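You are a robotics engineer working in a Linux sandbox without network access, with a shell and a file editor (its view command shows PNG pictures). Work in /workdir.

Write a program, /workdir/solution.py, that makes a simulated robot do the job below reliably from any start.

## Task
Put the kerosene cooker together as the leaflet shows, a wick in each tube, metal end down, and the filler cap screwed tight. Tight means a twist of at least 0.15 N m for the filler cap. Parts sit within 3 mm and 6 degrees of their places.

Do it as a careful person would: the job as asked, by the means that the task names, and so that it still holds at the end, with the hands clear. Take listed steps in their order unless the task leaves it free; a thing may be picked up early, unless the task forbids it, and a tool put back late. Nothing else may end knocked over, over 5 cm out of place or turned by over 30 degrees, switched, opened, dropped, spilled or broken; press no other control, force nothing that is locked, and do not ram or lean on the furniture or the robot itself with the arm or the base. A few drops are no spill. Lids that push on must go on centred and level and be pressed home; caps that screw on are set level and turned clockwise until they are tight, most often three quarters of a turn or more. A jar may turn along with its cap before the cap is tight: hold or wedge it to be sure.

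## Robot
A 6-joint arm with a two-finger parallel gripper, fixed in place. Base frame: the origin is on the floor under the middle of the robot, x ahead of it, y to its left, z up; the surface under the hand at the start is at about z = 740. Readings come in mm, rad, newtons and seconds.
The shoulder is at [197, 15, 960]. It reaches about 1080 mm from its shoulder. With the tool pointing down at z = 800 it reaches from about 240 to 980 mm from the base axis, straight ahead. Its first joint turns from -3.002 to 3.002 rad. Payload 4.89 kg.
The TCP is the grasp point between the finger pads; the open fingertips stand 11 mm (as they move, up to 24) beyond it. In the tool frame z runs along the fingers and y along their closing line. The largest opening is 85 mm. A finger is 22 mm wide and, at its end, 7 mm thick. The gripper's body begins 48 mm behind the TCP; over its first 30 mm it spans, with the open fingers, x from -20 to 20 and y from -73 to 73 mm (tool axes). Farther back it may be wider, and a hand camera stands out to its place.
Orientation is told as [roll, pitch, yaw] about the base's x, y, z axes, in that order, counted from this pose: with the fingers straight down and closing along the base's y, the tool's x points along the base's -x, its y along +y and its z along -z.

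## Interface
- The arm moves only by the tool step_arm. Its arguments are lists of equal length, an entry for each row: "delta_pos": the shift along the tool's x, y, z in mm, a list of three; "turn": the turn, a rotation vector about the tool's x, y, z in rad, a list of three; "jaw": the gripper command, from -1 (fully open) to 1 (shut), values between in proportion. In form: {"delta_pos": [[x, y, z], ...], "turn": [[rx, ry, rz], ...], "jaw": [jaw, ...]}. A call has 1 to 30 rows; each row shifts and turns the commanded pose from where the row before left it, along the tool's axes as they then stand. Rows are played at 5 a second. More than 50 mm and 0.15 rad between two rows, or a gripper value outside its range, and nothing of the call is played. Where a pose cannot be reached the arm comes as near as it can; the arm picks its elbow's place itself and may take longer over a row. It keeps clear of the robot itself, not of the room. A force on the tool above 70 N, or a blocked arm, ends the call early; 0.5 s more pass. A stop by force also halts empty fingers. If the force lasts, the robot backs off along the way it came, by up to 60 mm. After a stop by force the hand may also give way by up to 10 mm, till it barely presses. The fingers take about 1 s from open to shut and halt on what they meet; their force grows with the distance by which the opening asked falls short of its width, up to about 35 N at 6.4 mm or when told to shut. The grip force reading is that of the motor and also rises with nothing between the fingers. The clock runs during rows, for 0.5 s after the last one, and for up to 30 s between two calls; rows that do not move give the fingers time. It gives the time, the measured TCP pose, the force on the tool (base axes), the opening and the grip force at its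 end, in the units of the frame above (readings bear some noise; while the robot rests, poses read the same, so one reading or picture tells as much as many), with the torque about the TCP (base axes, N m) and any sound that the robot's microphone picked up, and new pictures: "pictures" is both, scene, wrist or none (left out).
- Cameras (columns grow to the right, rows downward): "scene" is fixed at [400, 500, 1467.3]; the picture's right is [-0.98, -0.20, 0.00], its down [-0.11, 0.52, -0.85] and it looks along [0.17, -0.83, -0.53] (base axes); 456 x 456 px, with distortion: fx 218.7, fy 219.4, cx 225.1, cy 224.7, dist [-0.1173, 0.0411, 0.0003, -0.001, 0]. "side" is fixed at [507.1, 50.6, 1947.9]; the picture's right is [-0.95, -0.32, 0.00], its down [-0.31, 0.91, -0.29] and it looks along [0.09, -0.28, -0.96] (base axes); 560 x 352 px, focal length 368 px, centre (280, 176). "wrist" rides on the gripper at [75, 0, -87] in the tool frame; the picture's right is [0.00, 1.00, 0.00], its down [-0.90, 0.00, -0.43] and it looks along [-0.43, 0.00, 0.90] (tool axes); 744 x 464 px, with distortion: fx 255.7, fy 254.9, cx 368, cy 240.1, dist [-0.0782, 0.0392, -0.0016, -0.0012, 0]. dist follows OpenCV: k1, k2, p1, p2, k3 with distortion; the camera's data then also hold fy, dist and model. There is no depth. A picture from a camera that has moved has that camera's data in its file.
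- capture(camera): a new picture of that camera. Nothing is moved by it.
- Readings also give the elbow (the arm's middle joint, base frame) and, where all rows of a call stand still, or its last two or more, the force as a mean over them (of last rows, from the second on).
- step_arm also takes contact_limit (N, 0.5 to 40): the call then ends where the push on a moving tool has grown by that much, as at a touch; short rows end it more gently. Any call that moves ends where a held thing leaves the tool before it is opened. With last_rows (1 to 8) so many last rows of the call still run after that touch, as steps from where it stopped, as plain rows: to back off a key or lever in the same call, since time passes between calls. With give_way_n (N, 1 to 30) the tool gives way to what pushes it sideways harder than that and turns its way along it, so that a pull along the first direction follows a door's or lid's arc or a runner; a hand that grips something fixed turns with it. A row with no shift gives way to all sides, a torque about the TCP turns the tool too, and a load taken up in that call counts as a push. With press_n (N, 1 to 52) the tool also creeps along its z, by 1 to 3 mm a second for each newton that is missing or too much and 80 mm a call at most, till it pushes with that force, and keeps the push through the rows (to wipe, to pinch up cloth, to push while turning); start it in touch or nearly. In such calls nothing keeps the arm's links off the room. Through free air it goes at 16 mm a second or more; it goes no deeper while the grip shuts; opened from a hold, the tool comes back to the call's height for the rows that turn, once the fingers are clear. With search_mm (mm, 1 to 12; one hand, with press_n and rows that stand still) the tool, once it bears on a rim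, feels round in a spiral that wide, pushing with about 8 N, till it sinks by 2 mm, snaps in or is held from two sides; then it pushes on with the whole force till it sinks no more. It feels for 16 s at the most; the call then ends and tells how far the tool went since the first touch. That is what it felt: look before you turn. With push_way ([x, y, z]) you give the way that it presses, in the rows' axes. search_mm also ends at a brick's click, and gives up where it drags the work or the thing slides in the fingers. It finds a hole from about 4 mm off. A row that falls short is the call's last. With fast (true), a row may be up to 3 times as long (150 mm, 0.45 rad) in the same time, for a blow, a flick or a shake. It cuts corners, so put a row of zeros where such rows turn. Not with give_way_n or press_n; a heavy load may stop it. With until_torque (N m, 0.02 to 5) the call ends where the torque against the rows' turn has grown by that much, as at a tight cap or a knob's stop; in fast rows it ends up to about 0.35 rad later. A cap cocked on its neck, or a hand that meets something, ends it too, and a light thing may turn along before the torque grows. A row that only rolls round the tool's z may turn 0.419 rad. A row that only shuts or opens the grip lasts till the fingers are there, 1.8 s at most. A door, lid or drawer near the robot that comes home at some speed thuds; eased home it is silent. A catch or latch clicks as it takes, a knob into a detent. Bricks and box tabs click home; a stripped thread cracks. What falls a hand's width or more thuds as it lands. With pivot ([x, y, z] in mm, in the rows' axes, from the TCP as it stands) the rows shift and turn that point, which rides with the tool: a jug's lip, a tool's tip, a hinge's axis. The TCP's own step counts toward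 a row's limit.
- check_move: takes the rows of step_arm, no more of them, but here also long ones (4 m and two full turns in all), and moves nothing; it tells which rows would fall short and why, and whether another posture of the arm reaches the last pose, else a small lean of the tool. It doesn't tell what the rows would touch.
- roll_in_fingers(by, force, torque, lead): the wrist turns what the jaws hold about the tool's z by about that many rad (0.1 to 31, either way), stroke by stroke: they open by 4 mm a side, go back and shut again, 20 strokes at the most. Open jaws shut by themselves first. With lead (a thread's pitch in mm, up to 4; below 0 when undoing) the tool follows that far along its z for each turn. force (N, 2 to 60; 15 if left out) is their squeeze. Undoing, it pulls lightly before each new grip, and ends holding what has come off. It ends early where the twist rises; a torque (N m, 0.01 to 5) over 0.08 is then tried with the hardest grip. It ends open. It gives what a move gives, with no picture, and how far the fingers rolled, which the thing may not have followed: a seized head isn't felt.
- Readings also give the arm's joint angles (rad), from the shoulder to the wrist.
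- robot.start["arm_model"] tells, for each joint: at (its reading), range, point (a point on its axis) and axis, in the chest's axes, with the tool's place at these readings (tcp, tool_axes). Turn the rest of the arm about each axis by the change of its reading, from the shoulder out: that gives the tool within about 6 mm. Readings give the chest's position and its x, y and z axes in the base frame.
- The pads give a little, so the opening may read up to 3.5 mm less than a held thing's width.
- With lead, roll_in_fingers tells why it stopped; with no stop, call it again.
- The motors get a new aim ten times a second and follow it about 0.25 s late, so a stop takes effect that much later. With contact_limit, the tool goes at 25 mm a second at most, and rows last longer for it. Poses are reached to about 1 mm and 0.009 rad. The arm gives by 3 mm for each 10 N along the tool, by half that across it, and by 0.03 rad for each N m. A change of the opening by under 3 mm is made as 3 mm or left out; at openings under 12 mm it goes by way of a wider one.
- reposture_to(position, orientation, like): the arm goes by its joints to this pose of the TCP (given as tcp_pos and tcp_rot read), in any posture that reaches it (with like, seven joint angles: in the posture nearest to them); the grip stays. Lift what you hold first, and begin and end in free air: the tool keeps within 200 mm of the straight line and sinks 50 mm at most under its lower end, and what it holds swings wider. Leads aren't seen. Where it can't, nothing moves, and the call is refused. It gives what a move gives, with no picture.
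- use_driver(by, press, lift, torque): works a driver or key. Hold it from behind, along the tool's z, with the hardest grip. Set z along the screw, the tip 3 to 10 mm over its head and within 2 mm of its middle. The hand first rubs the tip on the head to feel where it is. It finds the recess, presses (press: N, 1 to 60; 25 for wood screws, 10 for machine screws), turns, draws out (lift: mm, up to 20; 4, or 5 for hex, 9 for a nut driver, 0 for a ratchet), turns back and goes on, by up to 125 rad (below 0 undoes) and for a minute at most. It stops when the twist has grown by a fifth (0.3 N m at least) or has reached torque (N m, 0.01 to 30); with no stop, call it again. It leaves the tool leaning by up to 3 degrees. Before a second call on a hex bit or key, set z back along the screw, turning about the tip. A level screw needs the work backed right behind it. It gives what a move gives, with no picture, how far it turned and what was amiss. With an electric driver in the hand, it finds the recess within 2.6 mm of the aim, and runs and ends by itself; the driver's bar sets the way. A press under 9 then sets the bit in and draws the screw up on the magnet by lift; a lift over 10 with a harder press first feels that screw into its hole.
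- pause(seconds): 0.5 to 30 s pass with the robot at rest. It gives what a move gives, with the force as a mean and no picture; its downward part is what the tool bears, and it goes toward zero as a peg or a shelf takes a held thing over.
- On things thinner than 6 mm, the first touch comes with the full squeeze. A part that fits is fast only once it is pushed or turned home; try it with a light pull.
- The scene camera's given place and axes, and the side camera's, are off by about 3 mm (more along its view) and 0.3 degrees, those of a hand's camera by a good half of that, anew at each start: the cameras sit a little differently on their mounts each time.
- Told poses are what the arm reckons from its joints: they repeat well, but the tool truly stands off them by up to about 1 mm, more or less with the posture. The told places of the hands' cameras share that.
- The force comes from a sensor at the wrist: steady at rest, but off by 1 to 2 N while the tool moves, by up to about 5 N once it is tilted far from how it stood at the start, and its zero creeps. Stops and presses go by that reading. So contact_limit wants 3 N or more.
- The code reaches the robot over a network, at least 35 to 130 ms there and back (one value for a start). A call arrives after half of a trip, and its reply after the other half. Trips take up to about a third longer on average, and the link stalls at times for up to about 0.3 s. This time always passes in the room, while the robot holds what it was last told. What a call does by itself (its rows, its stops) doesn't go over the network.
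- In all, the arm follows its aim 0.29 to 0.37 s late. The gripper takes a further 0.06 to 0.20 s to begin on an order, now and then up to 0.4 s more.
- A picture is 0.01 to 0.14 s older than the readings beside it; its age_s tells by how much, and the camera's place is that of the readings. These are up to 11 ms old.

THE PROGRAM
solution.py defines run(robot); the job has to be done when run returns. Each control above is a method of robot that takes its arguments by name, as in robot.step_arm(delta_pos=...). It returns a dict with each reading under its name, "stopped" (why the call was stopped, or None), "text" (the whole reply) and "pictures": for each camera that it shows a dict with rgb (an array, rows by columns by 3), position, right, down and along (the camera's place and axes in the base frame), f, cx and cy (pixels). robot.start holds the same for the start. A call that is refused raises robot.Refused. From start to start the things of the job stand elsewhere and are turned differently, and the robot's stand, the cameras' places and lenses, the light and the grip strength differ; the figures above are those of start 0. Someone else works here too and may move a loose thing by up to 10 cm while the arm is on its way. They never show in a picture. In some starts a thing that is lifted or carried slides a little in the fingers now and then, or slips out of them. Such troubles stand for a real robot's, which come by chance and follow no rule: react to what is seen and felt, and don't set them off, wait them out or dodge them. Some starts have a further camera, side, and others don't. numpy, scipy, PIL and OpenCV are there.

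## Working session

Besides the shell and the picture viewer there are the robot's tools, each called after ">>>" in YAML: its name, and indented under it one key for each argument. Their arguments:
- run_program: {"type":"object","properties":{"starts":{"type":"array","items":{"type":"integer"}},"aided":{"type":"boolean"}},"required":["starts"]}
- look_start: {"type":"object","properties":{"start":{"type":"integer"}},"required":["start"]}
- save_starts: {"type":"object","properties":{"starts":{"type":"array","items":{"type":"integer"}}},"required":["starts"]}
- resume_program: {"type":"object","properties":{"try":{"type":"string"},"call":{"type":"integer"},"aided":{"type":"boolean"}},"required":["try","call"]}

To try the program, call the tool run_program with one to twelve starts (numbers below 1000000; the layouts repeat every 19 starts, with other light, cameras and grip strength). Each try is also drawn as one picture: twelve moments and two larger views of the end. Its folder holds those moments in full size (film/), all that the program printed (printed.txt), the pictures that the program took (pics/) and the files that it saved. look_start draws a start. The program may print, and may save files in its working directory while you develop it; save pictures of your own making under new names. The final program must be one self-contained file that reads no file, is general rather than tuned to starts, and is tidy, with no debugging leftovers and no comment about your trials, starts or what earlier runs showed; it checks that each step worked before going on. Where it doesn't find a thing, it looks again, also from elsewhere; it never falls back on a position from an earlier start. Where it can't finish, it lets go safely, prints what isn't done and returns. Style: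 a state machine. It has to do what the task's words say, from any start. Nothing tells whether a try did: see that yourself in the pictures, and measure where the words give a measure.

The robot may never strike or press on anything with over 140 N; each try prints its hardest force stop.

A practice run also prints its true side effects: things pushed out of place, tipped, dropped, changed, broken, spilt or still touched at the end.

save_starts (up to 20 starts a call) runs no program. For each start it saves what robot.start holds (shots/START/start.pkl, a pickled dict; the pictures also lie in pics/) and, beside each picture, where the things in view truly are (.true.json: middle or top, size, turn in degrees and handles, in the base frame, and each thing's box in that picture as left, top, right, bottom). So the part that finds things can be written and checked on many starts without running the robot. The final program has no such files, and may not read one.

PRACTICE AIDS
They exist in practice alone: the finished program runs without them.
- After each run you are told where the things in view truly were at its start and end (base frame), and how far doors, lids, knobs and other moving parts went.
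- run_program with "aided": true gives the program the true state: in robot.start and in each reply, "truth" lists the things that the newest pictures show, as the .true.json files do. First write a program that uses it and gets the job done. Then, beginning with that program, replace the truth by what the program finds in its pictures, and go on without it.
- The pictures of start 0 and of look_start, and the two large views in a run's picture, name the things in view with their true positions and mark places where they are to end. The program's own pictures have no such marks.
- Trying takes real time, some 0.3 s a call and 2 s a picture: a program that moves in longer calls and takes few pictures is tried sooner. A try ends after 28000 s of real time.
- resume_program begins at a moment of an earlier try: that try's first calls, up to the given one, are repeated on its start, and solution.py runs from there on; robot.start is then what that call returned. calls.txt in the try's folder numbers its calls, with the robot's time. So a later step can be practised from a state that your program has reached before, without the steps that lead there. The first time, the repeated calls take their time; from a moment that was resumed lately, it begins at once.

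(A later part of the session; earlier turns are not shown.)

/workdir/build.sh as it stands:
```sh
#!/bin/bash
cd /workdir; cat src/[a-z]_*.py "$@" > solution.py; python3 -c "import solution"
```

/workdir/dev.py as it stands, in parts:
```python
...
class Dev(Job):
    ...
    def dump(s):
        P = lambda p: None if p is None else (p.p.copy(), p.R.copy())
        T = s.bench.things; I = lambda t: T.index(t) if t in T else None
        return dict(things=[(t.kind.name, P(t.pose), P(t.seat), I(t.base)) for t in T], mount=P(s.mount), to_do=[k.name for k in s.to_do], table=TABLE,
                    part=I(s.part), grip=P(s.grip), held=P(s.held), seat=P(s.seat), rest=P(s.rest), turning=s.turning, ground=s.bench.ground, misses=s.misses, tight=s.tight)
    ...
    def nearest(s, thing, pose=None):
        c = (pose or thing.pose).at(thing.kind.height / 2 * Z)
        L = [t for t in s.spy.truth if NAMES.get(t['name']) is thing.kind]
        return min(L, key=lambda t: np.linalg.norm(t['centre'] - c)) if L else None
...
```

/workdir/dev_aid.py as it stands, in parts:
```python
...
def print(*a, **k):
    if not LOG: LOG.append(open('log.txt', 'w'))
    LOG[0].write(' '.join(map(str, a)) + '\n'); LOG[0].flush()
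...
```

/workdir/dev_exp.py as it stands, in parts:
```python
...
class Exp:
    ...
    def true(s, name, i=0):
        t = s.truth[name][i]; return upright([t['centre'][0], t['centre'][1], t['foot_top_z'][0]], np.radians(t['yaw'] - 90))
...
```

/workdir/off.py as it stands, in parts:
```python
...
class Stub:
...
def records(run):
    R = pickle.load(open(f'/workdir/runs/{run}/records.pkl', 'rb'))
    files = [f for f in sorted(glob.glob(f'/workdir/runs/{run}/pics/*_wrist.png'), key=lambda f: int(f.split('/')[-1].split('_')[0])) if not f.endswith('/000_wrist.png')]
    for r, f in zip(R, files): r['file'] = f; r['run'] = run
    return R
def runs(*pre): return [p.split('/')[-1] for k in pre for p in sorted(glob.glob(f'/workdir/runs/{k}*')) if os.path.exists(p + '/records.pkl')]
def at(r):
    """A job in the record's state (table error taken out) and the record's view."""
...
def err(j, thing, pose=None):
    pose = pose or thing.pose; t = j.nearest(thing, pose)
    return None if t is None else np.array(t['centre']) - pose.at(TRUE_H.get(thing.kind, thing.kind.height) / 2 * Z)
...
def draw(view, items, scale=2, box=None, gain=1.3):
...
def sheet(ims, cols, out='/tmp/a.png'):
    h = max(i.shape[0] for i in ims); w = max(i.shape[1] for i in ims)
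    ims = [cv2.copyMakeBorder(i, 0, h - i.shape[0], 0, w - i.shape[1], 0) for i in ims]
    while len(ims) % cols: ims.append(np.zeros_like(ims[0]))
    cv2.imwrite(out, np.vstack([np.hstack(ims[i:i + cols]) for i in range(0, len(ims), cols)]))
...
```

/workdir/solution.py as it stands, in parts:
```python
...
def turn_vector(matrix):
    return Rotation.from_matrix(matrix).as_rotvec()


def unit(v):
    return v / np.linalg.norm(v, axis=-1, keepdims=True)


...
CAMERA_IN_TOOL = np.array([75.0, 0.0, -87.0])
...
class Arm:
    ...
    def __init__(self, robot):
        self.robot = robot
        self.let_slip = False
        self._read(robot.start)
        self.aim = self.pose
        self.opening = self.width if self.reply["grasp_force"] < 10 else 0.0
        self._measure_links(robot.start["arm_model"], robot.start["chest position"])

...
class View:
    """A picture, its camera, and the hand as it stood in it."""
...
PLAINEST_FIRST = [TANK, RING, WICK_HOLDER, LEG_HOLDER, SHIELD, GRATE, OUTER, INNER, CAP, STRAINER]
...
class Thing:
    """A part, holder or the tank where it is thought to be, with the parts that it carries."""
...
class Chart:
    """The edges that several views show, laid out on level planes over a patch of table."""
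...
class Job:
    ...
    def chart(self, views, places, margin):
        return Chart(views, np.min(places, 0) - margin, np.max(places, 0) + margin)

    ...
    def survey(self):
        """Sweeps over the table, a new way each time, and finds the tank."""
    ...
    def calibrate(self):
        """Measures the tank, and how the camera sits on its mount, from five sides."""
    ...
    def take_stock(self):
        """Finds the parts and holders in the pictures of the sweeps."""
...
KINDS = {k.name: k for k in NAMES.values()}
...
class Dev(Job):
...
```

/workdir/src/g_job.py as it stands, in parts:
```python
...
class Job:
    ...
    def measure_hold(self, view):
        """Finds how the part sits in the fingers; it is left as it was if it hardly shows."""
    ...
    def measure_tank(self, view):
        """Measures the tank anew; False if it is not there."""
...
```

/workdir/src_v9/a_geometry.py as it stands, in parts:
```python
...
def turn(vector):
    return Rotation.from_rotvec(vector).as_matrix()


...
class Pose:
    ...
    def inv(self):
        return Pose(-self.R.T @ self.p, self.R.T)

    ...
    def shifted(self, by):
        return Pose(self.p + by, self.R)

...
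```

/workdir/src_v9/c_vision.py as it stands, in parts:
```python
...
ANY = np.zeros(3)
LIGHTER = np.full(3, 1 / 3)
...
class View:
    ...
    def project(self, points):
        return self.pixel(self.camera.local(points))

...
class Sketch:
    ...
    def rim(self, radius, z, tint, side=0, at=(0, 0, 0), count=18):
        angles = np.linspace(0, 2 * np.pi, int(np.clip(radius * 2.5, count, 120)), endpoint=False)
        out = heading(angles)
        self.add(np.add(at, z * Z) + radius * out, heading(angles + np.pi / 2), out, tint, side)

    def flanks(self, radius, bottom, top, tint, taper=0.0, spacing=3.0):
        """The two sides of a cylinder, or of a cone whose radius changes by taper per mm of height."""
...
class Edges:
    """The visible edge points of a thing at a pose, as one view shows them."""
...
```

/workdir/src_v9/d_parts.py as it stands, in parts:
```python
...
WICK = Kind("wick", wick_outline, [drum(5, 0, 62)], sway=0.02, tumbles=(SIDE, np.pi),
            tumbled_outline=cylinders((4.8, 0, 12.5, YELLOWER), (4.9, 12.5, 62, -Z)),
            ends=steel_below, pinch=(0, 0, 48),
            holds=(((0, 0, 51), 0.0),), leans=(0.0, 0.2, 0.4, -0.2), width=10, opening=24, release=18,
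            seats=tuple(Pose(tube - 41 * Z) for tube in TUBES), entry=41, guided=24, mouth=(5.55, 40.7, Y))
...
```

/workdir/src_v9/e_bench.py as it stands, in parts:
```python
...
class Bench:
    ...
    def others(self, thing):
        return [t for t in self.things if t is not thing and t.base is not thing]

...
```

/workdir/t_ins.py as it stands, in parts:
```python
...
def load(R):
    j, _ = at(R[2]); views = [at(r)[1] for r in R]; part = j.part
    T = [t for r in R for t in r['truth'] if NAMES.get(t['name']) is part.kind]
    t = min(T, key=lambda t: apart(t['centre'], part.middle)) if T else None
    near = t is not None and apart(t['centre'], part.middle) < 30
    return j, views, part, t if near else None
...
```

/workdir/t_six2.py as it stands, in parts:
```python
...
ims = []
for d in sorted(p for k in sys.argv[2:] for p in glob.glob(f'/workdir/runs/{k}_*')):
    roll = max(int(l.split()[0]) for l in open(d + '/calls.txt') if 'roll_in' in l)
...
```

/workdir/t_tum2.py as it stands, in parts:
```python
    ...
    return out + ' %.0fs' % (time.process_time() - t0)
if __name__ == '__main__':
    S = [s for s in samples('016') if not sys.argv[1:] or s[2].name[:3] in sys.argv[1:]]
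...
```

View /tmp/a.png

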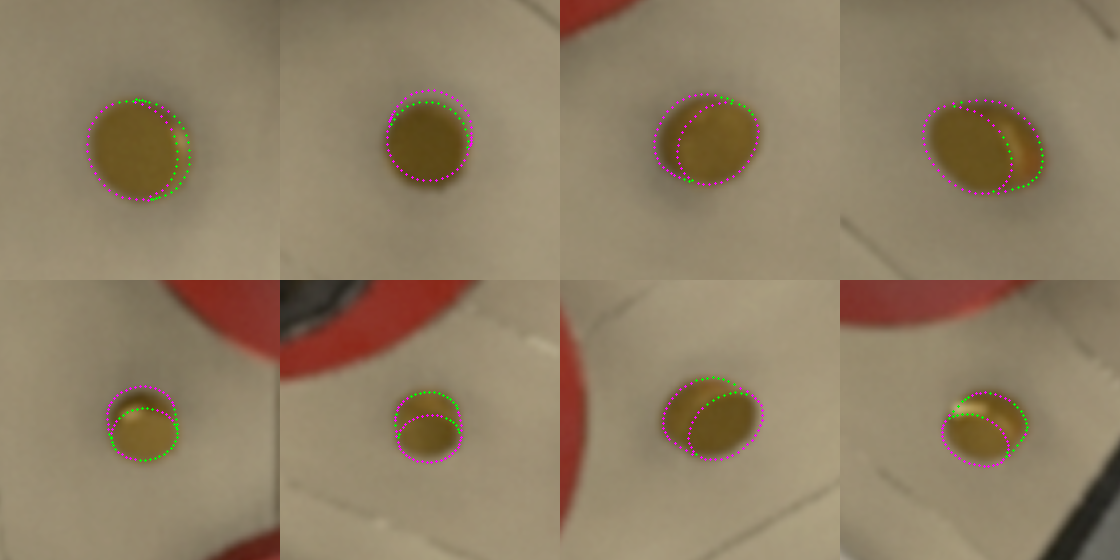

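```bash
cd /workdir && cat > t_wk2.py <<'EOF'
from off import *
R = [r for r in records('033_start228') if r['by'] == 'aim' and r['state']['to_do'][0] == 'wick']
print([r['n'] for r in R])
ims = []
for r in [r for r in R if r['n'] in (92, 94, 99, 155, 157)] + [r for r in R if 170 < r['n'] < 183][:3]:
    j, v = at(r); part = j.part
    e = err(j, part); true = part.pose.shifted(e)
    u = v.project(true.at(25 * Z)); box = (u[0] - 45, u[1] - 55, u[0] + 45, u[1] + 55)
    j.measure_hold(v)
    a = draw(v, [], 4, box); b = draw(v, [(part, part.pose, j.bench.others(part))], 4, box)
    e2 = Edges(v, part, true, j.bench.others(part))
    for uv in e2.uv: cv2.circle(b, tuple(((uv + .5 - box[:2]) * 4).astype(int)), 1, (255, 255, 0), -1)
    print(r['n'], 'before', (e @ j.arm.pose.R).round(1), 'after', (err(j, part) @ j.arm.pose.R).round(1), 'lean', np.arcsin(j.arm.pose.R[2, 0]).round(2))
    ims.append(b)
sheet(ims, 4)
EOF
python3 t_wk2.py; sed -n 215,336p src/d_parts.py | grep -n -A8 "^WICK =\|^CAP =\|^STRAINER =\|^PLAINEST" | cut -c1-140
```

```text
[92, 94, 99, 106, 111, 120, 124, 132, 137, 155, 157, 176, 180, 185, 187, 194, 196, 202, 205, 225, 228, 248, 251, 268, 272]
92 before [-1.1  0.   0. ] after [-2.3  0.2  0. ] lean -0.0
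94 before [-1.7 -0.   0.2] after [-6.1  0.2  0.2] lean -0.0
99 before [-5.6  0.5  0.5] after [-8.1  0.8  0.4] lean -0.01
155 before [-0.4 -0.3 -0.7] after [ 0.5  0.3 -0.7] lean 0.0
157 before [ 0.1  0.3 -0.3] after [-0.1  0.2 -0.2] lean -0.0
176 before [-0.4  0.4 -0.4] after [-5.2  1.  -0.3] lean -0.0
180 before [-5.2  0.7  0.5] after [-5.6  0.8  0.5] lean -0.0
18:STRAINER = Kind("strainer", strainer_outline, [drum(9, 0, 27), drum(13, 27, 29)], tumbles=(1.48, np.pi),
19-                tumbled_outline=cylinders((8.4, 0, 27, PALER), (12.9, 27, 29, PALER)), pinch=(0, 0, 22),
20-                holds=(((0, 0, 23), 0.0),), leans=(0.0, 0.3), width=24.4, opening=42, release=36,
21-                seats=(Pose(NECK - 26 * Z),), entry=26, guided=15, shows=0.3, mouth=(10.2, 26, Y))
22:CAP = Kind("filler cap", cap_outline, [drum(17.2, 0, 16.5)], tumbles=(SIDE, np.pi),
23-           tumbled_outline=cylinders((17.1, 0, 16.5, PALER)), ends=open_below(0.025), pinch=(0, 0, 8),
24-           holds=(((0, 0, 5), 0.0),), leans=(0.0, 0.3), width=34.8, opening=52, release=44,
25-           seats=(Pose(NECK - 5 * Z),), entry=8, guided=4, shows=0.2)
26:WICK = Kind("wick", wick_outline, [drum(5, 0, 62)], sway=0.02, tumbles=(SIDE, np.pi),
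27-            tumbled_outline=cylinders((4.8, 0, 12.5, YELLOWER), (4.9, 12.5, 62, -Z)),
28-            ends=steel_below, pinch=(0, 0, 48),
29-            holds=(((0, 0, 51), 0.0),), leans=(0.0, 0.2, 0.4, -0.2), width=10, opening=24, release=18,
30-            seats=tuple(Pose(tube - 41 * Z) for tube in TUBES), entry=41, guided=24, mouth=(5.55, 40.7, Y))
31-INNER = Kind("inner sleeve", inner_outline, [drum(28, 0, 80.2)], tumbles=(SIDE, np.pi),
32-             tumbled_outline=cylinders((27.7, 0, 80.2, ANY)), ends=open_below(0.037), pinch=(0, 0, 56),
33-             holds=(((0, 0, 58), 0.0),), leans=(0.0, 0.3, 0.6), width=56, opening=76, release=68,
34-             seats=(Pose(95 * Z),), entry=22, guided=4)
--
66:PLAINEST_FIRST = [TANK, RING, WICK_HOLDER, LEG_HOLDER, SHIELD, GRATE, OUTER, INNER, CAP, STRAINER]
67-LEAFLET_ORDER = [STRAINER, CAP] + [WICK] * 6 + [INNER, OUTER, SHIELD] + [LEG] * 3 + [RING, GRATE]
68-
69-
70-class Thing:
71-    """A part, holder or the tank where it is thought to be, with the parts that it carries."""
72-
73-    def __init__(self, kind, pose=None):
74-        self.kind, self.pose = kind, pose or Pose()
```

View /tmp/a.png

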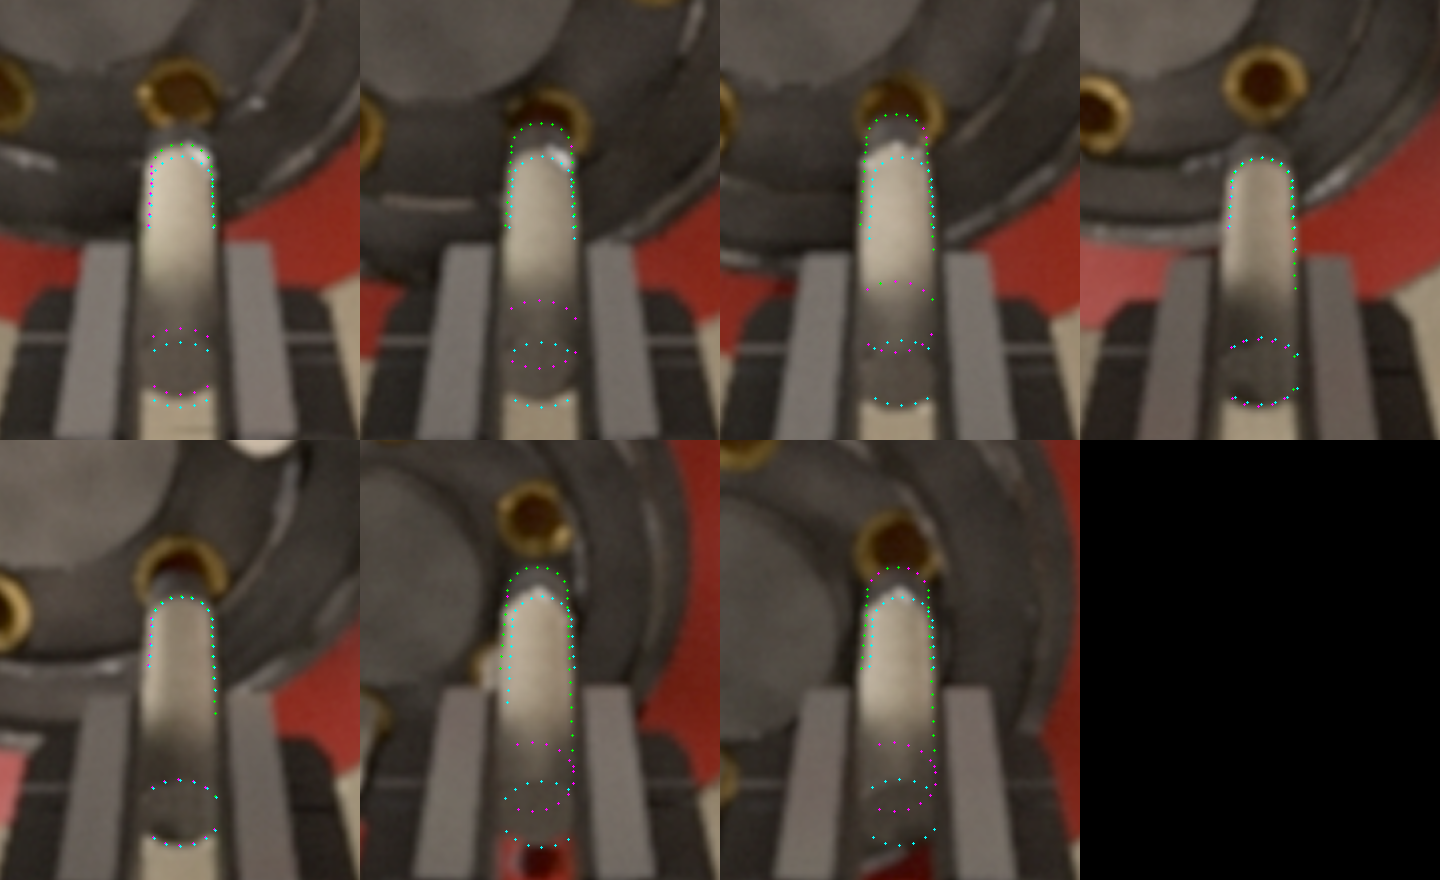

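```bash
cd /workdir && cat t_syn.py; cat > t_wk3.py <<'EOF'
# wick in hand: outline variants over all recorded first/second aims, from the true hold and from false priors (as after a slide)
from off import *
import os
cache = '/tmp/wick_aims.pkl'
if os.path.exists(cache): L = pickle.load(open(cache, 'rb'))
else:
    L = []
    for run in runs('014', '015', '018', '019', '020', '021', '027', '028', '033'):
        for r in records(run):
            if r['by'] == 'aim' and r['state']['to_do'][0] == 'wick' and r['truth'] and 'file' in r: L.append(r)
    pickle.dump(L, open(cache, 'wb'))
print(len(L), len({r['run'] for r in L}))
EOF
python3 t_wk3.py; nproc; free -g | head -2
```

```text
from off import *
from multiprocessing import Pool
kind = sys.argv[1]
if len(sys.argv) > 2: exec(sys.argv[2])
SL = [(0, 0), (6, 0), (-6, 0), (10, 0), (0, 5), (0, 10), (0, 15), (0, -6), (0, -10)]
def one(r):
    j, v = at(r); R = j.arm.pose.R; p0 = j.part.pose
    j.measure_tank(v); o = err(j, j.bench.tank); o = o if o is not None and np.linalg.norm(o) < 5 else np.zeros(3)
    e0 = err(j, j.part)
    if e0 is None: return None
    slid = np.linalg.norm(e0 - o) > 3.5
    out = []
    for x, z in SL[:1 if slid else None]:
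        j.part.pose = p0.shifted(-R @ [x, 0, z]); j.held = j.arm.pose.inv() * j.part.pose
        j.measure_hold(v)
        out.append(np.r_[(err(j, j.part) - o) @ R, j.logged[-1][1]['fit'].quality, np.degrees(j.part.pose.tilt)])
    return r['run'], r['n'], slid, (e0 - o) @ R, np.array(out), np.arccos(-R[2, 2])
rs = [r for r in first_aims('027', '021', '014') if r['state']['things'][r['state']['part']][0] == kind]
rs = rs[::max(1, len(rs) // 70)]
out = [o for o in Pool(2).map(one, rs) if o]
A = np.array([o[4] for o in out if not o[2]])
print(len(A))
for k, s in enumerate(SL):
    E = A[:, k]
    print(s, 'bad z>3: %d  bad xy>2.5: %d' % ((np.abs(E[:, 2]) > 3).sum(), (np.hypot(E[:, 0], E[:, 1]) > 2.5).sum()), 'med', np.median(E, 0), 'sd', E.std(0))
for o in out:
    if o[2]: print('slid', o[0], o[1], 'lean %.2f' % o[5], o[3], '->', o[4][0])
    elif np.linalg.norm(o[4][0, :3]) > 2.5: print('false', o[0], o[1], 'lean %.2f' % o[5], o[3], '->', o[4][0])
524 41
2
               total        used        free      shared  buff/cache   available
Mem:               3           0           3           0           0           3
```

```bash
cd /workdir && cat > t_wk3.py <<'EOF'
# wick in hand: outline variants over recorded aims, from the true hold and from false priors (as after a slide)
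from off import *
from multiprocessing import Pool
L = pickle.load(open('/tmp/wick_aims.pkl', 'rb'))
def V(top=ANY, foot=None, count=18, spacing=3.0, mid=-LIGHTER, midcount=18):
    def outline(s):
        s.rim(4.9, 62, top, side=-1, count=count); s.rim(4.9, 62, ANY, side=1, count=count)
        s.rim(4.9, 12.5, mid, side=1, count=midcount); s.flanks(4.8, 14, 60, ANY, spacing=spacing)
        if foot is not None: s.rim(4.7, 0.3, foot, side=1)
    return outline
VAR = eval(sys.argv[1])
SL = [0, 6, -6]
def one(r):
    j, v = at(r); R = j.arm.pose.R
    t = j.nearest(j.part)
    if t is None or t['tilt'] > 2: return None
    j.measure_tank(v); o = err(j, j.bench.tank); o = o if o is not None and np.linalg.norm(o) < 5 else np.zeros(3)
    e0 = err(j, j.part)
    if np.linalg.norm(e0) > 20: return None
    p0 = Pose(j.part.pose.at(31 * Z) + e0 - o - 31 * Z, turn(Z * j.part.pose.yaw))
    out = []
    for outline in VAR.values():
        WICK.outline = outline
        for x in SL:
            j.part.pose = p0.shifted(-R @ [x + .5, 0, 0]); j.held = j.arm.pose.inv() * j.part.pose
            j.measure_hold(v)
            out.append(np.r_[(j.part.pose.p - p0.p) @ R, j.logged[-1][1]['fit'].quality])
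    return r['run'], r['n'], np.array(out).reshape(len(VAR), len(SL), 4)
rs = [r for k, r in enumerate(L) if k % int(sys.argv[2]) == 0 or '033' in r['run']]
out = [o for o in Pool(2).map(one, rs) if o]
A = np.array([o[2] for o in out]); print(len(A))
for i, name in enumerate(VAR):
    print(f'{name:12s}', ' | '.join('>1.5: %3d >2.5: %3d med %.1f q %.2f' % ((np.hypot(*E[:, :2].T) > 1.5).sum(), (np.hypot(*E[:, :2].T) > 2.5).sum(), np.median(E[:, 0]), np.median(E[:, 3])) for E in A[:, i].transpose(1, 0, 2)),
          [(o[0][:3] + o[0][9:], o[1]) for o in out if np.hypot(*o[2][i, 0, :2]) > 2.5][:5])
EOF
time python3 t_wk3.py "dict(now=V(-Z), top=V(), foot=V(foot=ANY), c30=V(count=30), c30foot=V(count=30, foot=ANY), c40foot=V(count=40, foot=ANY, midcount=26))" 2
```

```text
266
now          >1.5:  27 >2.5:   3 med 0.6 q 0.79 | >1.5:  46 >2.5:  25 med 0.6 q 0.77 | >1.5:  76 >2.5:  60 med 0.7 q 0.76 [('033228', 94), ('033228', 176), ('033228', 194)]
top          >1.5:  25 >2.5:   2 med 0.6 q 0.84 | >1.5:  27 >2.5:   7 med 0.6 q 0.83 | >1.5:  41 >2.5:  22 med 0.6 q 0.83 [('027151', 143), ('033228', 176)]
foot         >1.5:  20 >2.5:   3 med 0.3 q 0.79 | >1.5:  23 >2.5:   8 med 0.3 q 0.78 | >1.5:  36 >2.5:  23 med 0.4 q 0.78 [('028165', 134), ('033228', 205), ('033228', 272)]
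c30          >1.5:  26 >2.5:   0 med 0.6 q 0.80 | >1.5:  26 >2.5:   1 med 0.6 q 0.79 | >1.5:  31 >2.5:   7 med 0.6 q 0.79 []
c30foot      >1.5:  17 >2.5:   1 med 0.3 q 0.77 | >1.5:  19 >2.5:   4 med 0.3 q 0.75 | >1.5:  30 >2.5:  16 med 0.4 q 0.76 [('033228', 272)]
c40foot      >1.5:  17 >2.5:   0 med 0.4 q 0.76 | >1.5:  19 >2.5:   2 med 0.4 q 0.76 | >1.5:  24 >2.5:   8 med 0.4 q 0.76 []
real	4m7.375s
user	7m19.538s
sys	0m1.931s
```

```bash
cd /workdir && time python3 t_wk3.py "dict(c45=V(count=45), c45m26=V(count=45, midcount=26), c40s5=V(count=40, midcount=26, spacing=5), c56foot=V(count=56, foot=ANY, midcount=30), c40s5foot=V(count=44, foot=ANY, midcount=26, spacing=5))" 2
```

```text
266
c45          >1.5:  25 >2.5:   0 med 0.6 q 0.76 | >1.5:  33 >2.5:   9 med 0.5 q 0.76 | >1.5:  31 >2.5:   7 med 0.6 q 0.76 []
c45m26       >1.5:  27 >2.5:   1 med 0.6 q 0.78 | >1.5:  29 >2.5:   4 med 0.6 q 0.77 | >1.5:  32 >2.5:   6 med 0.6 q 0.77 [('027151', 143)]
c40s5        >1.5:  26 >2.5:   1 med 0.6 q 0.77 | >1.5:  28 >2.5:   5 med 0.6 q 0.77 | >1.5:  26 >2.5:   2 med 0.6 q 0.77 [('027151', 143)]
c56foot      >1.5:  18 >2.5:   0 med 0.4 q 0.74 | >1.5:  23 >2.5:   2 med 0.4 q 0.74 | >1.5:  26 >2.5:   4 med 0.4 q 0.74 []
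c40s5foot    >1.5:  16 >2.5:   0 med 0.4 q 0.74 | >1.5:  19 >2.5:   1 med 0.4 q 0.73 | >1.5:  22 >2.5:   4 med 0.4 q 0.74 []
real	3m39.112s
user	6m32.713s
sys	0m1.707s
```

```bash
cd /workdir && cat src/e_bench.py; sed -n 215,336p src/d_parts.py | sed -n '1,17p;35,66p;70,122p'
```

```text
# ---------------------------------------------------------------- the bench and moves over it

WRIST_RADIUS = 55.0
STANDOFF = 45.0     # from this far off, a leaning hand goes for a fallen part along its fingers
AWKWARD = 100.0     # the cost of a grip from which the wrist may brush a leg
HOOK_PLAY = 8.0


def spun(pose, kind):
    """The poses in which a part looks the same as in this one."""
    return [pose * upright(np.zeros(3), 2 * np.pi * k / kind.turns) for k in range(kind.turns)]


def hover_over(kind, grip):
    """How far the hand stands over its grip while it looks at the part."""
    return kind.height + 20 - grip.at(tip_reach(kind.width) * Z)[2]


class Bench:
    """Where everything stands, and the choice of grips and ways that keep clear of it."""

    def __init__(self, arm):
        self.arm, self.things, self.tank = arm, [], None
        self.ground = None      # the outline of where things stood: there the table is sure to be

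    def mark_ground(self):
        points = np.vstack([t.pose.at(t.kind.points()) for t in self.things])
        self.ground = cv2.convexHull(points[:, :2].astype(np.float32))

    def on_ground(self, place):
        return cv2.pointPolygonTest(self.ground, tuple(place[:2]), True) > 30

    def others(self, thing):
        return [t for t in self.things if t is not thing and t.base is not thing]

    def loose(self, kind):
        return [t for t in self.things if t.kind is kind and t.base is not self.tank]

    def top(self, things):
        return max([t.pose.p[2] + t.kind.height for t in things] + [TABLE])

    def hover(self, part, seat):
        """The height over its seat at which a part is clear of all that the tank carries."""
        top = self.top([self.tank] + self.tank.riders)
        return max(part.kind.entry + 14, top + 10 - self.tank.pose.at(seat.p)[2])

    def gaps(self, tools, cloud, without):
        """For each tool pose, the distance of the cloud and the wrist from each thing."""
        points = np.array([tool.at(cloud) for tool in tools])
        wrists = np.array([self.arm.posture(tool).wrist for tool in tools])
        gaps = [np.minimum((points[..., 2] + 12 * (cloud[:, 2] > -30)).min(1),
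                           wrists[..., 2].min(1) - WRIST_RADIUS) - TABLE]
        for thing in self.others(without):
            near = apart(points, thing.pose.p) < thing.kind.radius + 45 + 160 * thing.pose.tilt
            hand = np.full(near.shape, 45.0)
            hand[near] = from_drums(thing.pose.local(points[near]), thing.kind.drums)
            wrist = from_drums(thing.pose.local(wrists), thing.kind.drums) - WRIST_RADIUS
            gaps.append(np.minimum(hand.min(1), wrist.min(1)))
        return np.array(gaps).T

    def costs(self, tools, part, held, opening, least_rise):
        """How awkward each tool pose is, and the way up from it with the part in hand."""
        costs, hand = np.full(len(tools), np.inf), hand_points(opening)
        able = [k for k, tool in enumerate(tools)
                if self.arm.reaches(tool) and self.arm.reaches(tool.shifted(least_rise * Z))]
        if able:
            load = np.vstack([hand, held.at(part.kind.points())])
            gaps = self.gaps([tools[k] for k in able], hand, part)
            gaps = np.minimum(gaps, self.gaps([tools[k].shifted(least_rise * Z) for k in able], hand, part))
            ways = [self.way_up(tools[k], self.safe_height(tools[k], load, part)) for k in able]
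            for share in (0.15, 0.4, 0.7):
                poses = [low.shifted(share * (top.p - low.p)) for low, top in ways]
                gaps = np.minimum(gaps, self.gaps(poses, load, part))
            rolls = np.array([self.arm.posture(tools[k]).roll for k in able])
            costs[able] = (np.maximum(20 - gaps, 0) ** 2).sum(1) + 6 * rolls ** 2
        return costs

    def seat_costs(self, part, seats, held):
        """How awkward it is to set a held part into each of these seats (tank frame)."""
        kind = part.kind
        tools = [self.tank.pose * seat * held.inv() for seat in seats]
        costs = self.costs(tools, part, held, kind.release, kind.entry + 14)
        if kind is LEG:
            mouth = self.tank.pose.at(seats[0].p + (kind.entry + 1) * Z) + 12 * heading(np.arange(6.0))
            for k, tool in enumerate(tools):
                eye = tool.at(CAMERA_IN_TOOL) + kind.entry * Z
                costs[k] += 100 * any(in_drums(t.pose.local(eye), t.pose.local(mouth), t.kind.drums).any()
                                      for t in self.others(part))
        return costs

    def choose_grip(self, part, seat):
        """The grip that best suits both places, as (cost, the part's pose for it, grip).

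        Where there is none, the pose only tells whether the part itself is within reach.
        """
        kind, best = part.kind, (np.inf, None, None)
        poses, seats = spun(part.pose, kind), spun(seat, kind)
        for lean, grip in kind.grips():
            if 100 * abs(lean) < best[0]:
                take = self.costs([pose * grip for pose in poses], part, grip.inv(), kind.opening,
                                  hover_over(kind, grip))
                cost = 100 * abs(lean) + take.min() + self.seat_costs(part, seats, grip.inv()).min()
                if cost < best[0] or (best[1] is None and take.min() < np.inf):
                    best = cost, poses[take.argmin()], grip
        return best

    def free_places(self, part, count=5):
        """Some places on the table with much room round them, at a handy distance."""
        places = np.array([p for p in [*self.arm.hub[:2], TABLE] + shifts(850, 25) if self.on_ground(p)])
        merit = np.min([apart(places, t.middle) - t.kind.radius for t in self.others(part)], axis=0)
        merit -= 0.2 * np.abs(apart(places, self.arm.hub) - 620)
        for _ in range(count):
            place = places[merit.argmax()]
            merit[apart(places, place) < 80] = -np.inf
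            yield place

    def turning_costs(self, part, poses, grip):
        """How awkward it is to come and go along the fingers to a grip on a part at these poses."""
        hand, costs = hand_points(part.kind.opening), np.full(len(poses), np.inf)
        for k, pose in enumerate(poses):
            tools = [pose * grip * Pose(-back * Z) for back in (0, STANDOFF)]
            if all(self.arm.reaches(tool.shifted(20 * Z)) for tool in tools):
                gaps = self.gaps(tools + [tools[1].shifted(rise * Z) for rise in (40, 90)], hand, part).min(0)
                if gaps.min() > 1:
                    costs[k] = (np.maximum(20 - gaps, 0) ** 2).sum() + 6 * self.arm.posture(tools[0]).roll ** 2
        return costs

    def way_to_turn(self, part):
        """The next step in standing a fallen part up: its pose for it, the grip, and its pose after."""
        kind, tilt, yaws = part.kind, part.pose.tilt, np.arange(8) * np.pi / 4
        poses = [kind.resting(tilt, part.middle, yaw) for yaw in yaws] if tilt > 2.5 else [part.pose]
        places, best = list(self.free_places(part)), (np.inf, None)
        for grip, new_tilt in kind.turning_grips(tilt):
            take = self.turning_costs(part, poses, grip) + 900 * (new_tilt == tilt)
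            if take.min() < best[0]:
                rests = [kind.resting(new_tilt, place, yaw) for place in places for yaw in yaws]
                put = take.min() + self.turning_costs(part, rests, grip)
                if new_tilt:
                    put += np.min([self.turning_costs(part, rests, again) + 400 * (last == new_tilt)
                                   for again, last in kind.turning_grips(new_tilt) if last < tilt], axis=0)
                if put.min() < best[0]:
                    best = put.min(), (poses[take.argmin()], grip, rests[put.argmin()])
        return best[1]

    def over_neck(self):
        """The upright tool that turns the cap, with its last joint wound back; None if out of reach."""
        place = self.tank.pose * CAP.seats[0].shifted(1.5 * Z)
        tools = [pose * next(CAP.grips())[1] for pose in spun(place, CAP)]
        tool = min(tools, key=lambda t: abs(self.arm.posture(t).roll + 2.7))
        return tool if self.arm.reaches(tool.shifted(25 * Z)) else None

    def awkwardness(self, thing):
        """How hard it is to work at the tank, or to take the top ring once the legs are in."""
        distance = apart(thing.pose.p, self.arm.hub)
        if thing is self.tank:
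            return 10 * distance * (distance > self.arm.length + self.arm.wrist_link - 125)
        later = Bench(self.arm)
        later.tank = self.tank
        later.things = ([t for t in self.others(thing) if t.kind is not LEG]
                        + [Thing(LEG, self.tank.pose * seat) for seat in LEG.seats])
        return min(later.choose_grip(thing, RING.seats[0])[0], 10 * distance)

    def pulls(self, thing):
        """Shifts toward the robot, shortest first, that keep a thing among the others but clear of them."""
        inward = bearing(self.arm.hub - thing.pose.p)
        points = np.vstack([t.pose.at(t.kind.points()) for t in self.others(thing)])
        for length in (25, 45, 70, 100, 130):
            for aside in (0, 0.3, -0.3, 0.6, -0.6, 0.9, -0.9, 1.2, -1.2):
                pull = length * heading(inward + aside)
                gaps = [apart(points, thing.pose.p + k * pull).min() - thing.kind.radius for k in (0, 0.5, 1)]
                if min(gaps[1:]) > min(gaps[0] - 1, 12) and self.on_ground(thing.pose.p + pull):
                    yield pull

    def hooks(self, thing, pull):
        """Tool poses and openings with the fingers behind the ring's rim, or round a socket of the tank."""
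        if thing is self.tank:
            tips = max(thing.pose.at(SOCKETS), key=lambda p: p @ pull) - 10 * Z
            for lean in (0, 0.25, 0.5):
                axes = pointing(bearing(thing.pose.p - tips), lean)
                yield Pose(tips - axes[:, 2] * tip_reach(20), axes), 40
        else:
            rim = thing.pose.p + (113 - HOOK_PLAY) * unit(pull)
            for opening, side in product((FULL_OPENING, 55, 28), (-1, 1)):
                tips = rim + opening / 2 * unit(pull) + 10 * Z
                yield Pose(tips + tip_reach(opening) * Z, pointing(bearing(pull) + side * np.pi / 2)), opening
            for lean in (0.2, 0.4, 0.6):
                axes = pointing(bearing(-pull), lean)
                corner = rim - 11 * np.tan(lean) * unit(pull) + 7 * Z
                yield Pose(corner - axes @ (11, 0, tip_reach(16)), axes), 16

    def way_to_draw(self, thing):
        """The shortest pull that makes a thing handy, else the one that helps most; None if none helps.

        It comes with the tool's pose and opening for it.
        """
        if thing.kind not in (RING, TANK) or thing.perched:
            return None
        start, best = thing.pose, (self.awkwardness(thing), None)
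        for pull in self.pulls(thing):
            if best[0] < AWKWARD:
                break
            hooks = [(tool, opening) for tool, opening in self.hooks(thing, pull)
                     if self.arm.reaches(tool.shifted(20 * Z))
                     and self.gaps([tool, tool.shifted(pull)], hand_points(opening), thing).min() > 4]
            if hooks:
                thing.place(start.shifted(0.8 * pull))
                cost = self.awkwardness(thing)
                thing.place(start)
                if cost < max(AWKWARD, best[0] - AWKWARD):
                    best = cost, (pull, *hooks[0])
        return best[1]

    def safe_height(self, tool, cloud, without):
        """The tool's height at which the cloud passes over everything."""
        return self.top(self.others(without)) + 25 - (cloud @ tool.R.T)[:, 2].min()

    def within_reach(self, tool):
        """The tool pose, drawn in toward the robot as far as the arm's length demands."""
        inward = -heading(bearing(tool.p - self.arm.hub))
        for _ in range(30):
            excess = self.arm.posture(tool).span - (self.arm.length - 9)
            if excess <= 0:
                break
            tool = tool.shifted((excess + 1) * inward)
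        return tool

    def way_up(self, tool, z):
        """Two waypoints from a tool pose to the height z: straight up, then inward if need be."""
        low, top = tool, Pose([*tool.p[:2], max(z, tool.p[2])], tool.R)
        if self.arm.reaches(top, roll_spare=0):
            return top, top
        for rise in (64, 64, 64, 32, 16, 8, 4):
            if self.arm.reaches(low.shifted(rise * Z), roll_spare=0):
                low = low.shifted(rise * Z)
        return low, self.within_reach(top)


            yield Pose(tips - axes[:, 2] * tip_reach(self.width), axes), new_tilt

    def points(self):
        """Points on its surface."""
        return np.vstack([np.append(at, z) + radius * heading(np.linspace(0, 6.28, int(radius / 3) + 4))
                          for at, radius, bottom, top, _ in self.drums
                          for z in np.linspace(bottom, top, int((top - bottom) / 25) + 2)])


def either_wall(radius, z):
    return tuple(((0, side * radius, z), 0.0) for side in (-1, 1))


TANK = Kind("tank", tank_outline,
            [drum(121.5, 0, 48), drum(100, 48, 58), drum(66, 89, 95), drum(26, 95, 103),
             drum(46, 95, 103, 43), drum(61, 95, 103, 58), drum(13.5, 50, 99.5, at=NECK)]
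            + [drum(10, 50, 74.5, at=socket) for socket in SOCKETS], turns=1, likeness=0.04)
OUTER = Kind("outer sleeve", outer_outline, [drum(49, 0, 80, 46.5)], tumbles=(SIDE,),
             tumbled_outline=cylinders((49, 0, 80, ANY)), pinch=(0, 47.8, 74),
             holds=either_wall(47.8, 51), leans=(0.0, 0.3), width=2.5, opening=24, release=9,
             seats=(Pose(95 * Z),), entry=84, guided=4.5)
SHIELD = Kind("heat shield", shield_outline, [drum(64, 0, 90, 61.5)], tumbles=(SIDE,),
              tumbled_outline=cylinders((64, 0, 90, ANY)), pinch=(0, 62.8, 84),
              holds=either_wall(62.8, 72), leans=(0.0, 0.3), width=2.5, opening=24, release=9,
              seats=(Pose(95 * Z),), entry=84, guided=6)
LEG = Kind("leg", leg_outline, [drum(6.5, 0, 142), drum(11.7, 18, 19.5), drum(4, 142, 150), drum(1.5, 150, 155.5)],
           sway=0.02, tumbles=(1.61,), pinch=(0, 0, 84),
           tumbled_outline=cylinders((6.5, 0, 18, ANY), (11.8, 18, 21, LIGHTER), (6.5, 21, 142, LIGHTER),
                                     (4, 142, 150, ANY)),
           holds=(((0, 0, 108), 0.0),), leans=(0.0, 0.25, 0.5, 0.75), width=13, opening=30, release=24,
           seats=tuple(Pose(socket - 18 * Z) for socket in SOCKETS), entry=18, guided=9,
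           shows=0.28, mouth=(6.9, 18, X))
RING = Kind("top ring", ring_outline, [drum(117.2, 0, 3, 68), drum(117.2, 3, 18, 113)], turns=3, likeness=0.07,
            holds=tuple((92.6 * heading(a) + Z, a + side * np.pi / 2)
                        for a in np.radians([-40, -20, 0, 20, 40]) for side in (-1, 1)),
            width=49.5, opening=60, release=59, seats=(Pose(200 * Z),), entry=15, guided=5, shows=0.3)
GRATE = Kind("grate", grate_outline,
             [drum(67, 0, 10.6, 60)] + [drum(3.5, 11, 28, at=r * heading(k * np.pi / 2))
                                        for k in range(4) for r in range(29, 86, 7)], turns=4, likeness=0.05,
             holds=(((36, 0, 10), 0.0), ((36, 0, 10), np.pi)), leans=(0.0, 0.3, 0.55),
             width=7, opening=26, release=20, seats=(upright(197 * Z, np.pi / 4),), entry=6, guided=3,
             shows=0.36)
WICK_HOLDER = Kind("wick holder", block_outline(200, 45, 26),
                   [drum(22.5, 0, 26, at=(x, 0)) for x in np.linspace(-77, 77, 8)], turns=2, likeness=0.12)
LEG_HOLDER = Kind("leg holder", block_outline(130, 50, 28),
                  [drum(25, 0, 28, at=(x, 0)) for x in np.linspace(-40, 40, 5)], turns=2, likeness=0.12)
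STORES = {WICK_HOLDER: (WICK, [Pose((34 * (k - 2.5), 0, 6)) for k in range(6)]),
          LEG_HOLDER: (LEG, [Pose((45 * (k - 1), 0, 10)) for k in range(3)])}
PLAINEST_FIRST = [TANK, RING, WICK_HOLDER, LEG_HOLDER, SHIELD, GRATE, OUTER, INNER, CAP, STRAINER]
class Thing:
    """A part, holder or the tank where it is thought to be, with the parts that it carries."""

    def __init__(self, kind, pose=None):
        self.kind, self.pose = kind, pose or Pose()
        self.base, self.seat, self.riders = None, None, []
        self.handled = False

    def place(self, pose):
        self.pose = pose
        for rider in self.riders:
            rider.pose = pose * rider.seat

    def put_on(self, base, seat):
        self.base, self.seat, self.pose = base, seat, base.pose * seat
        base.riders.append(self)

    def take_off(self):
        if self.base:
            self.base.riders.remove(self)
        self.base = self.seat = None

    @property
    def middle(self):
        return self.pose.at(self.kind.height / 2 * Z)

    @property
    def tilts(self):
        """The tilts at which it may rest: only a fall from the hand can turn it on its head."""
        return [0.0] + [tilt for tilt in self.kind.tumbles if tilt < np.pi or self.handled]

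    @property
    def perched(self):
        """Whether it is up off the table, on other parts or in the hand, and not in a seat or holder."""
        return not self.base and self.pose.at(self.kind.points())[:, 2].min() > TABLE + 20

    def edges(self, pose, eye):
        """Rows of (point, along, outward, tint), in its own frame, of the edges that show at a pose."""
        members = [(self.kind, Pose())] + [(rider.kind, rider.seat) for rider in self.riders]
        eye, pieces = pose.local(eye), []
        for kind, seat in members:
            sketch = Sketch(seat.local(eye))
            (pose.tumbled and kind.tumbled_outline or kind.outline)(sketch)
            rows = np.concatenate(sketch.pieces)
            rows[:, :3] = rows[:, :3] @ seat.R.T
            rows[:, 0] += seat.p
            pieces.append(rows)
        rows = np.concatenate(pieces)
        for kind, seat in members:
            rows = rows[~in_drums(seat.local(eye), seat.local(rows[:, 0]), kind.drums)]
        return rows
```

```bash
cd /workdir && cat > t_surv.py <<'EOF'
# replays the survey of recorded tries: calibrated mount, and best/second likeness of each kind -> /tmp/surv/RUN.pkl
from off import *
import json
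from multiprocessing import Pool
CAM = None
def pictures(run):
    fs = sorted(glob.glob(f'/workdir/runs/{run}/pics/*_wrist.png'), key=lambda f: int(f.split('/')[-1].split('_')[0]))[1:14]
    out = []
    for f in fs:
        p = json.load(open(f[:-3] + 'json')); p['rgb'] = cv2.imread(f)[..., ::-1].copy()
        down, along, right = (np.array(p[k], float) for k in ('down', 'along', 'right'))
        x, z = unit(-0.9 * down - 0.43 * along), unit(-0.43 * down + 0.9 * along)
        R = turn(turn_vector(np.array([x, right, z]).T))
        out.append((p, Pose(np.array(p['position']) - R @ CAMERA_IN_TOOL, R)))
    return out
def load(run):
    d = pickle.load(open(f'/tmp/surv/{run}.pkl', 'rb'))
    views = [View(p, Pose(*d['mount']), tool, 85) for p, tool in pictures(run)[:8]]
    things = [Thing(KINDS[n], Pose(*p)) for n, p in d['things']]
    return views, things, d
def one(run):
    if os.path.exists(f'/tmp/surv/{run}.pkl'): return
    j = Dev(Stub()); j.log = lambda *a, **k: None; P = pictures(run)
    def look_from(*a):
        p, tool = P.pop(0); return View(p, j.mount, tool, 85)
    j.look_from = look_from; j.arm.move = lambda *a, **k: True
    L = {}
    def find(chart, thing, others):
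        leads = chart.leads(thing, others); L[thing.kind.name] = [float(l) for l, _ in leads]; return leads[0][1]
    Chart.find = find
    try: assert j.survey() == j.calibrate and j.calibrate() == j.take_stock; j.take_stock()
    except Exception as e: print(run, repr(e)); return
    pickle.dump(dict(mount=(j.mount.p, j.mount.R), things=[(t.kind.name, (t.pose.p, t.pose.R)) for t in j.bench.things], L=L), open(f'/tmp/surv/{run}.pkl', 'wb'))
if __name__ == '__main__':
    os.makedirs('/tmp/surv', exist_ok=True)
    R = [p.split('/')[-1] for k in sys.argv[1:] for p in sorted(glob.glob(f'/workdir/runs/{k}_*'))]
    Pool(2).map(one, R, 1)
    D = {f[10:-4]: pickle.load(open(f, 'rb'))['L'] for f in sorted(glob.glob('/tmp/surv/*.pkl'))}
    print(len(D))
    for k in PLAINEST_FIRST:
        a = np.array([(L[k.name] + [0])[:2] for L in D.values()]); o = np.argsort(a[:, 0])
        print(f'{k.name:13s} thr {k.likeness:.2f} lowest', ' '.join('%.3f(%.3f)' % tuple(a[i]) for i in o[:5]), 'median %.2f' % np.median(a[:, 0]), 'max 2nd %.3f' % a[:, 1].max(), 'min ratio %.1f' % (a[:, 0] / np.maximum(a[:, 1], 1e-3)).min())
EOF
cp solution.py /tmp/sol_dev_v9.py; time timeout 570 python3 t_surv.py 029 030 031 032
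```

```text
32
tank          thr 0.04 lowest 0.082(0.000) 0.103(0.004) 0.106(0.005) 0.108(0.006) 0.117(0.007) median 0.16 max 2nd 0.014 min ratio 17.9
top ring      thr 0.07 lowest 0.192(0.000) 0.248(0.000) 0.256(0.000) 0.278(0.000) 0.299(0.000) median 0.37 max 2nd 0.011 min ratio 37.0
wick holder   thr 0.12 lowest 0.226(0.153) 0.239(0.155) 0.266(0.180) 0.270(0.185) 0.277(0.179) median 0.34 max 2nd 0.279 min ratio 1.4
leg holder    thr 0.12 lowest 0.127(0.067) 0.146(0.069) 0.149(0.071) 0.152(0.066) 0.165(0.072) median 0.19 max 2nd 0.114 min ratio 1.9
heat shield   thr 0.16 lowest 0.246(0.068) 0.264(0.067) 0.265(0.068) 0.276(0.051) 0.282(0.056) median 0.40 max 2nd 0.102 min ratio 3.6
grate         thr 0.05 lowest 0.165(0.012) 0.180(0.014) 0.185(0.000) 0.186(0.017) 0.194(0.013) median 0.23 max 2nd 0.028 min ratio 9.4
outer sleeve  thr 0.16 lowest 0.191(0.016) 0.192(0.000) 0.201(0.013) 0.219(0.012) 0.221(0.016) median 0.25 max 2nd 0.025 min ratio 9.9
inner sleeve  thr 0.16 lowest 0.373(0.072) 0.384(0.082) 0.507(0.104) 0.508(0.132) 0.512(0.100) median 0.62 max 2nd 0.132 min ratio 3.9
filler cap    thr 0.16 lowest 0.107(0.053) 0.140(0.046) 0.143(0.061) 0.154(0.026) 0.192(0.043) median 0.33 max 2nd 0.147 min ratio 1.9
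strainer      thr 0.16 lowest 0.267(0.021) 0.308(0.036) 0.314(0.067) 0.336(0.032) 0.346(0.040) median 0.48 max 2nd 0.067 min ratio 4.7
real	7m45.133s
user	14m52.629s
sys	0m3.387s
```

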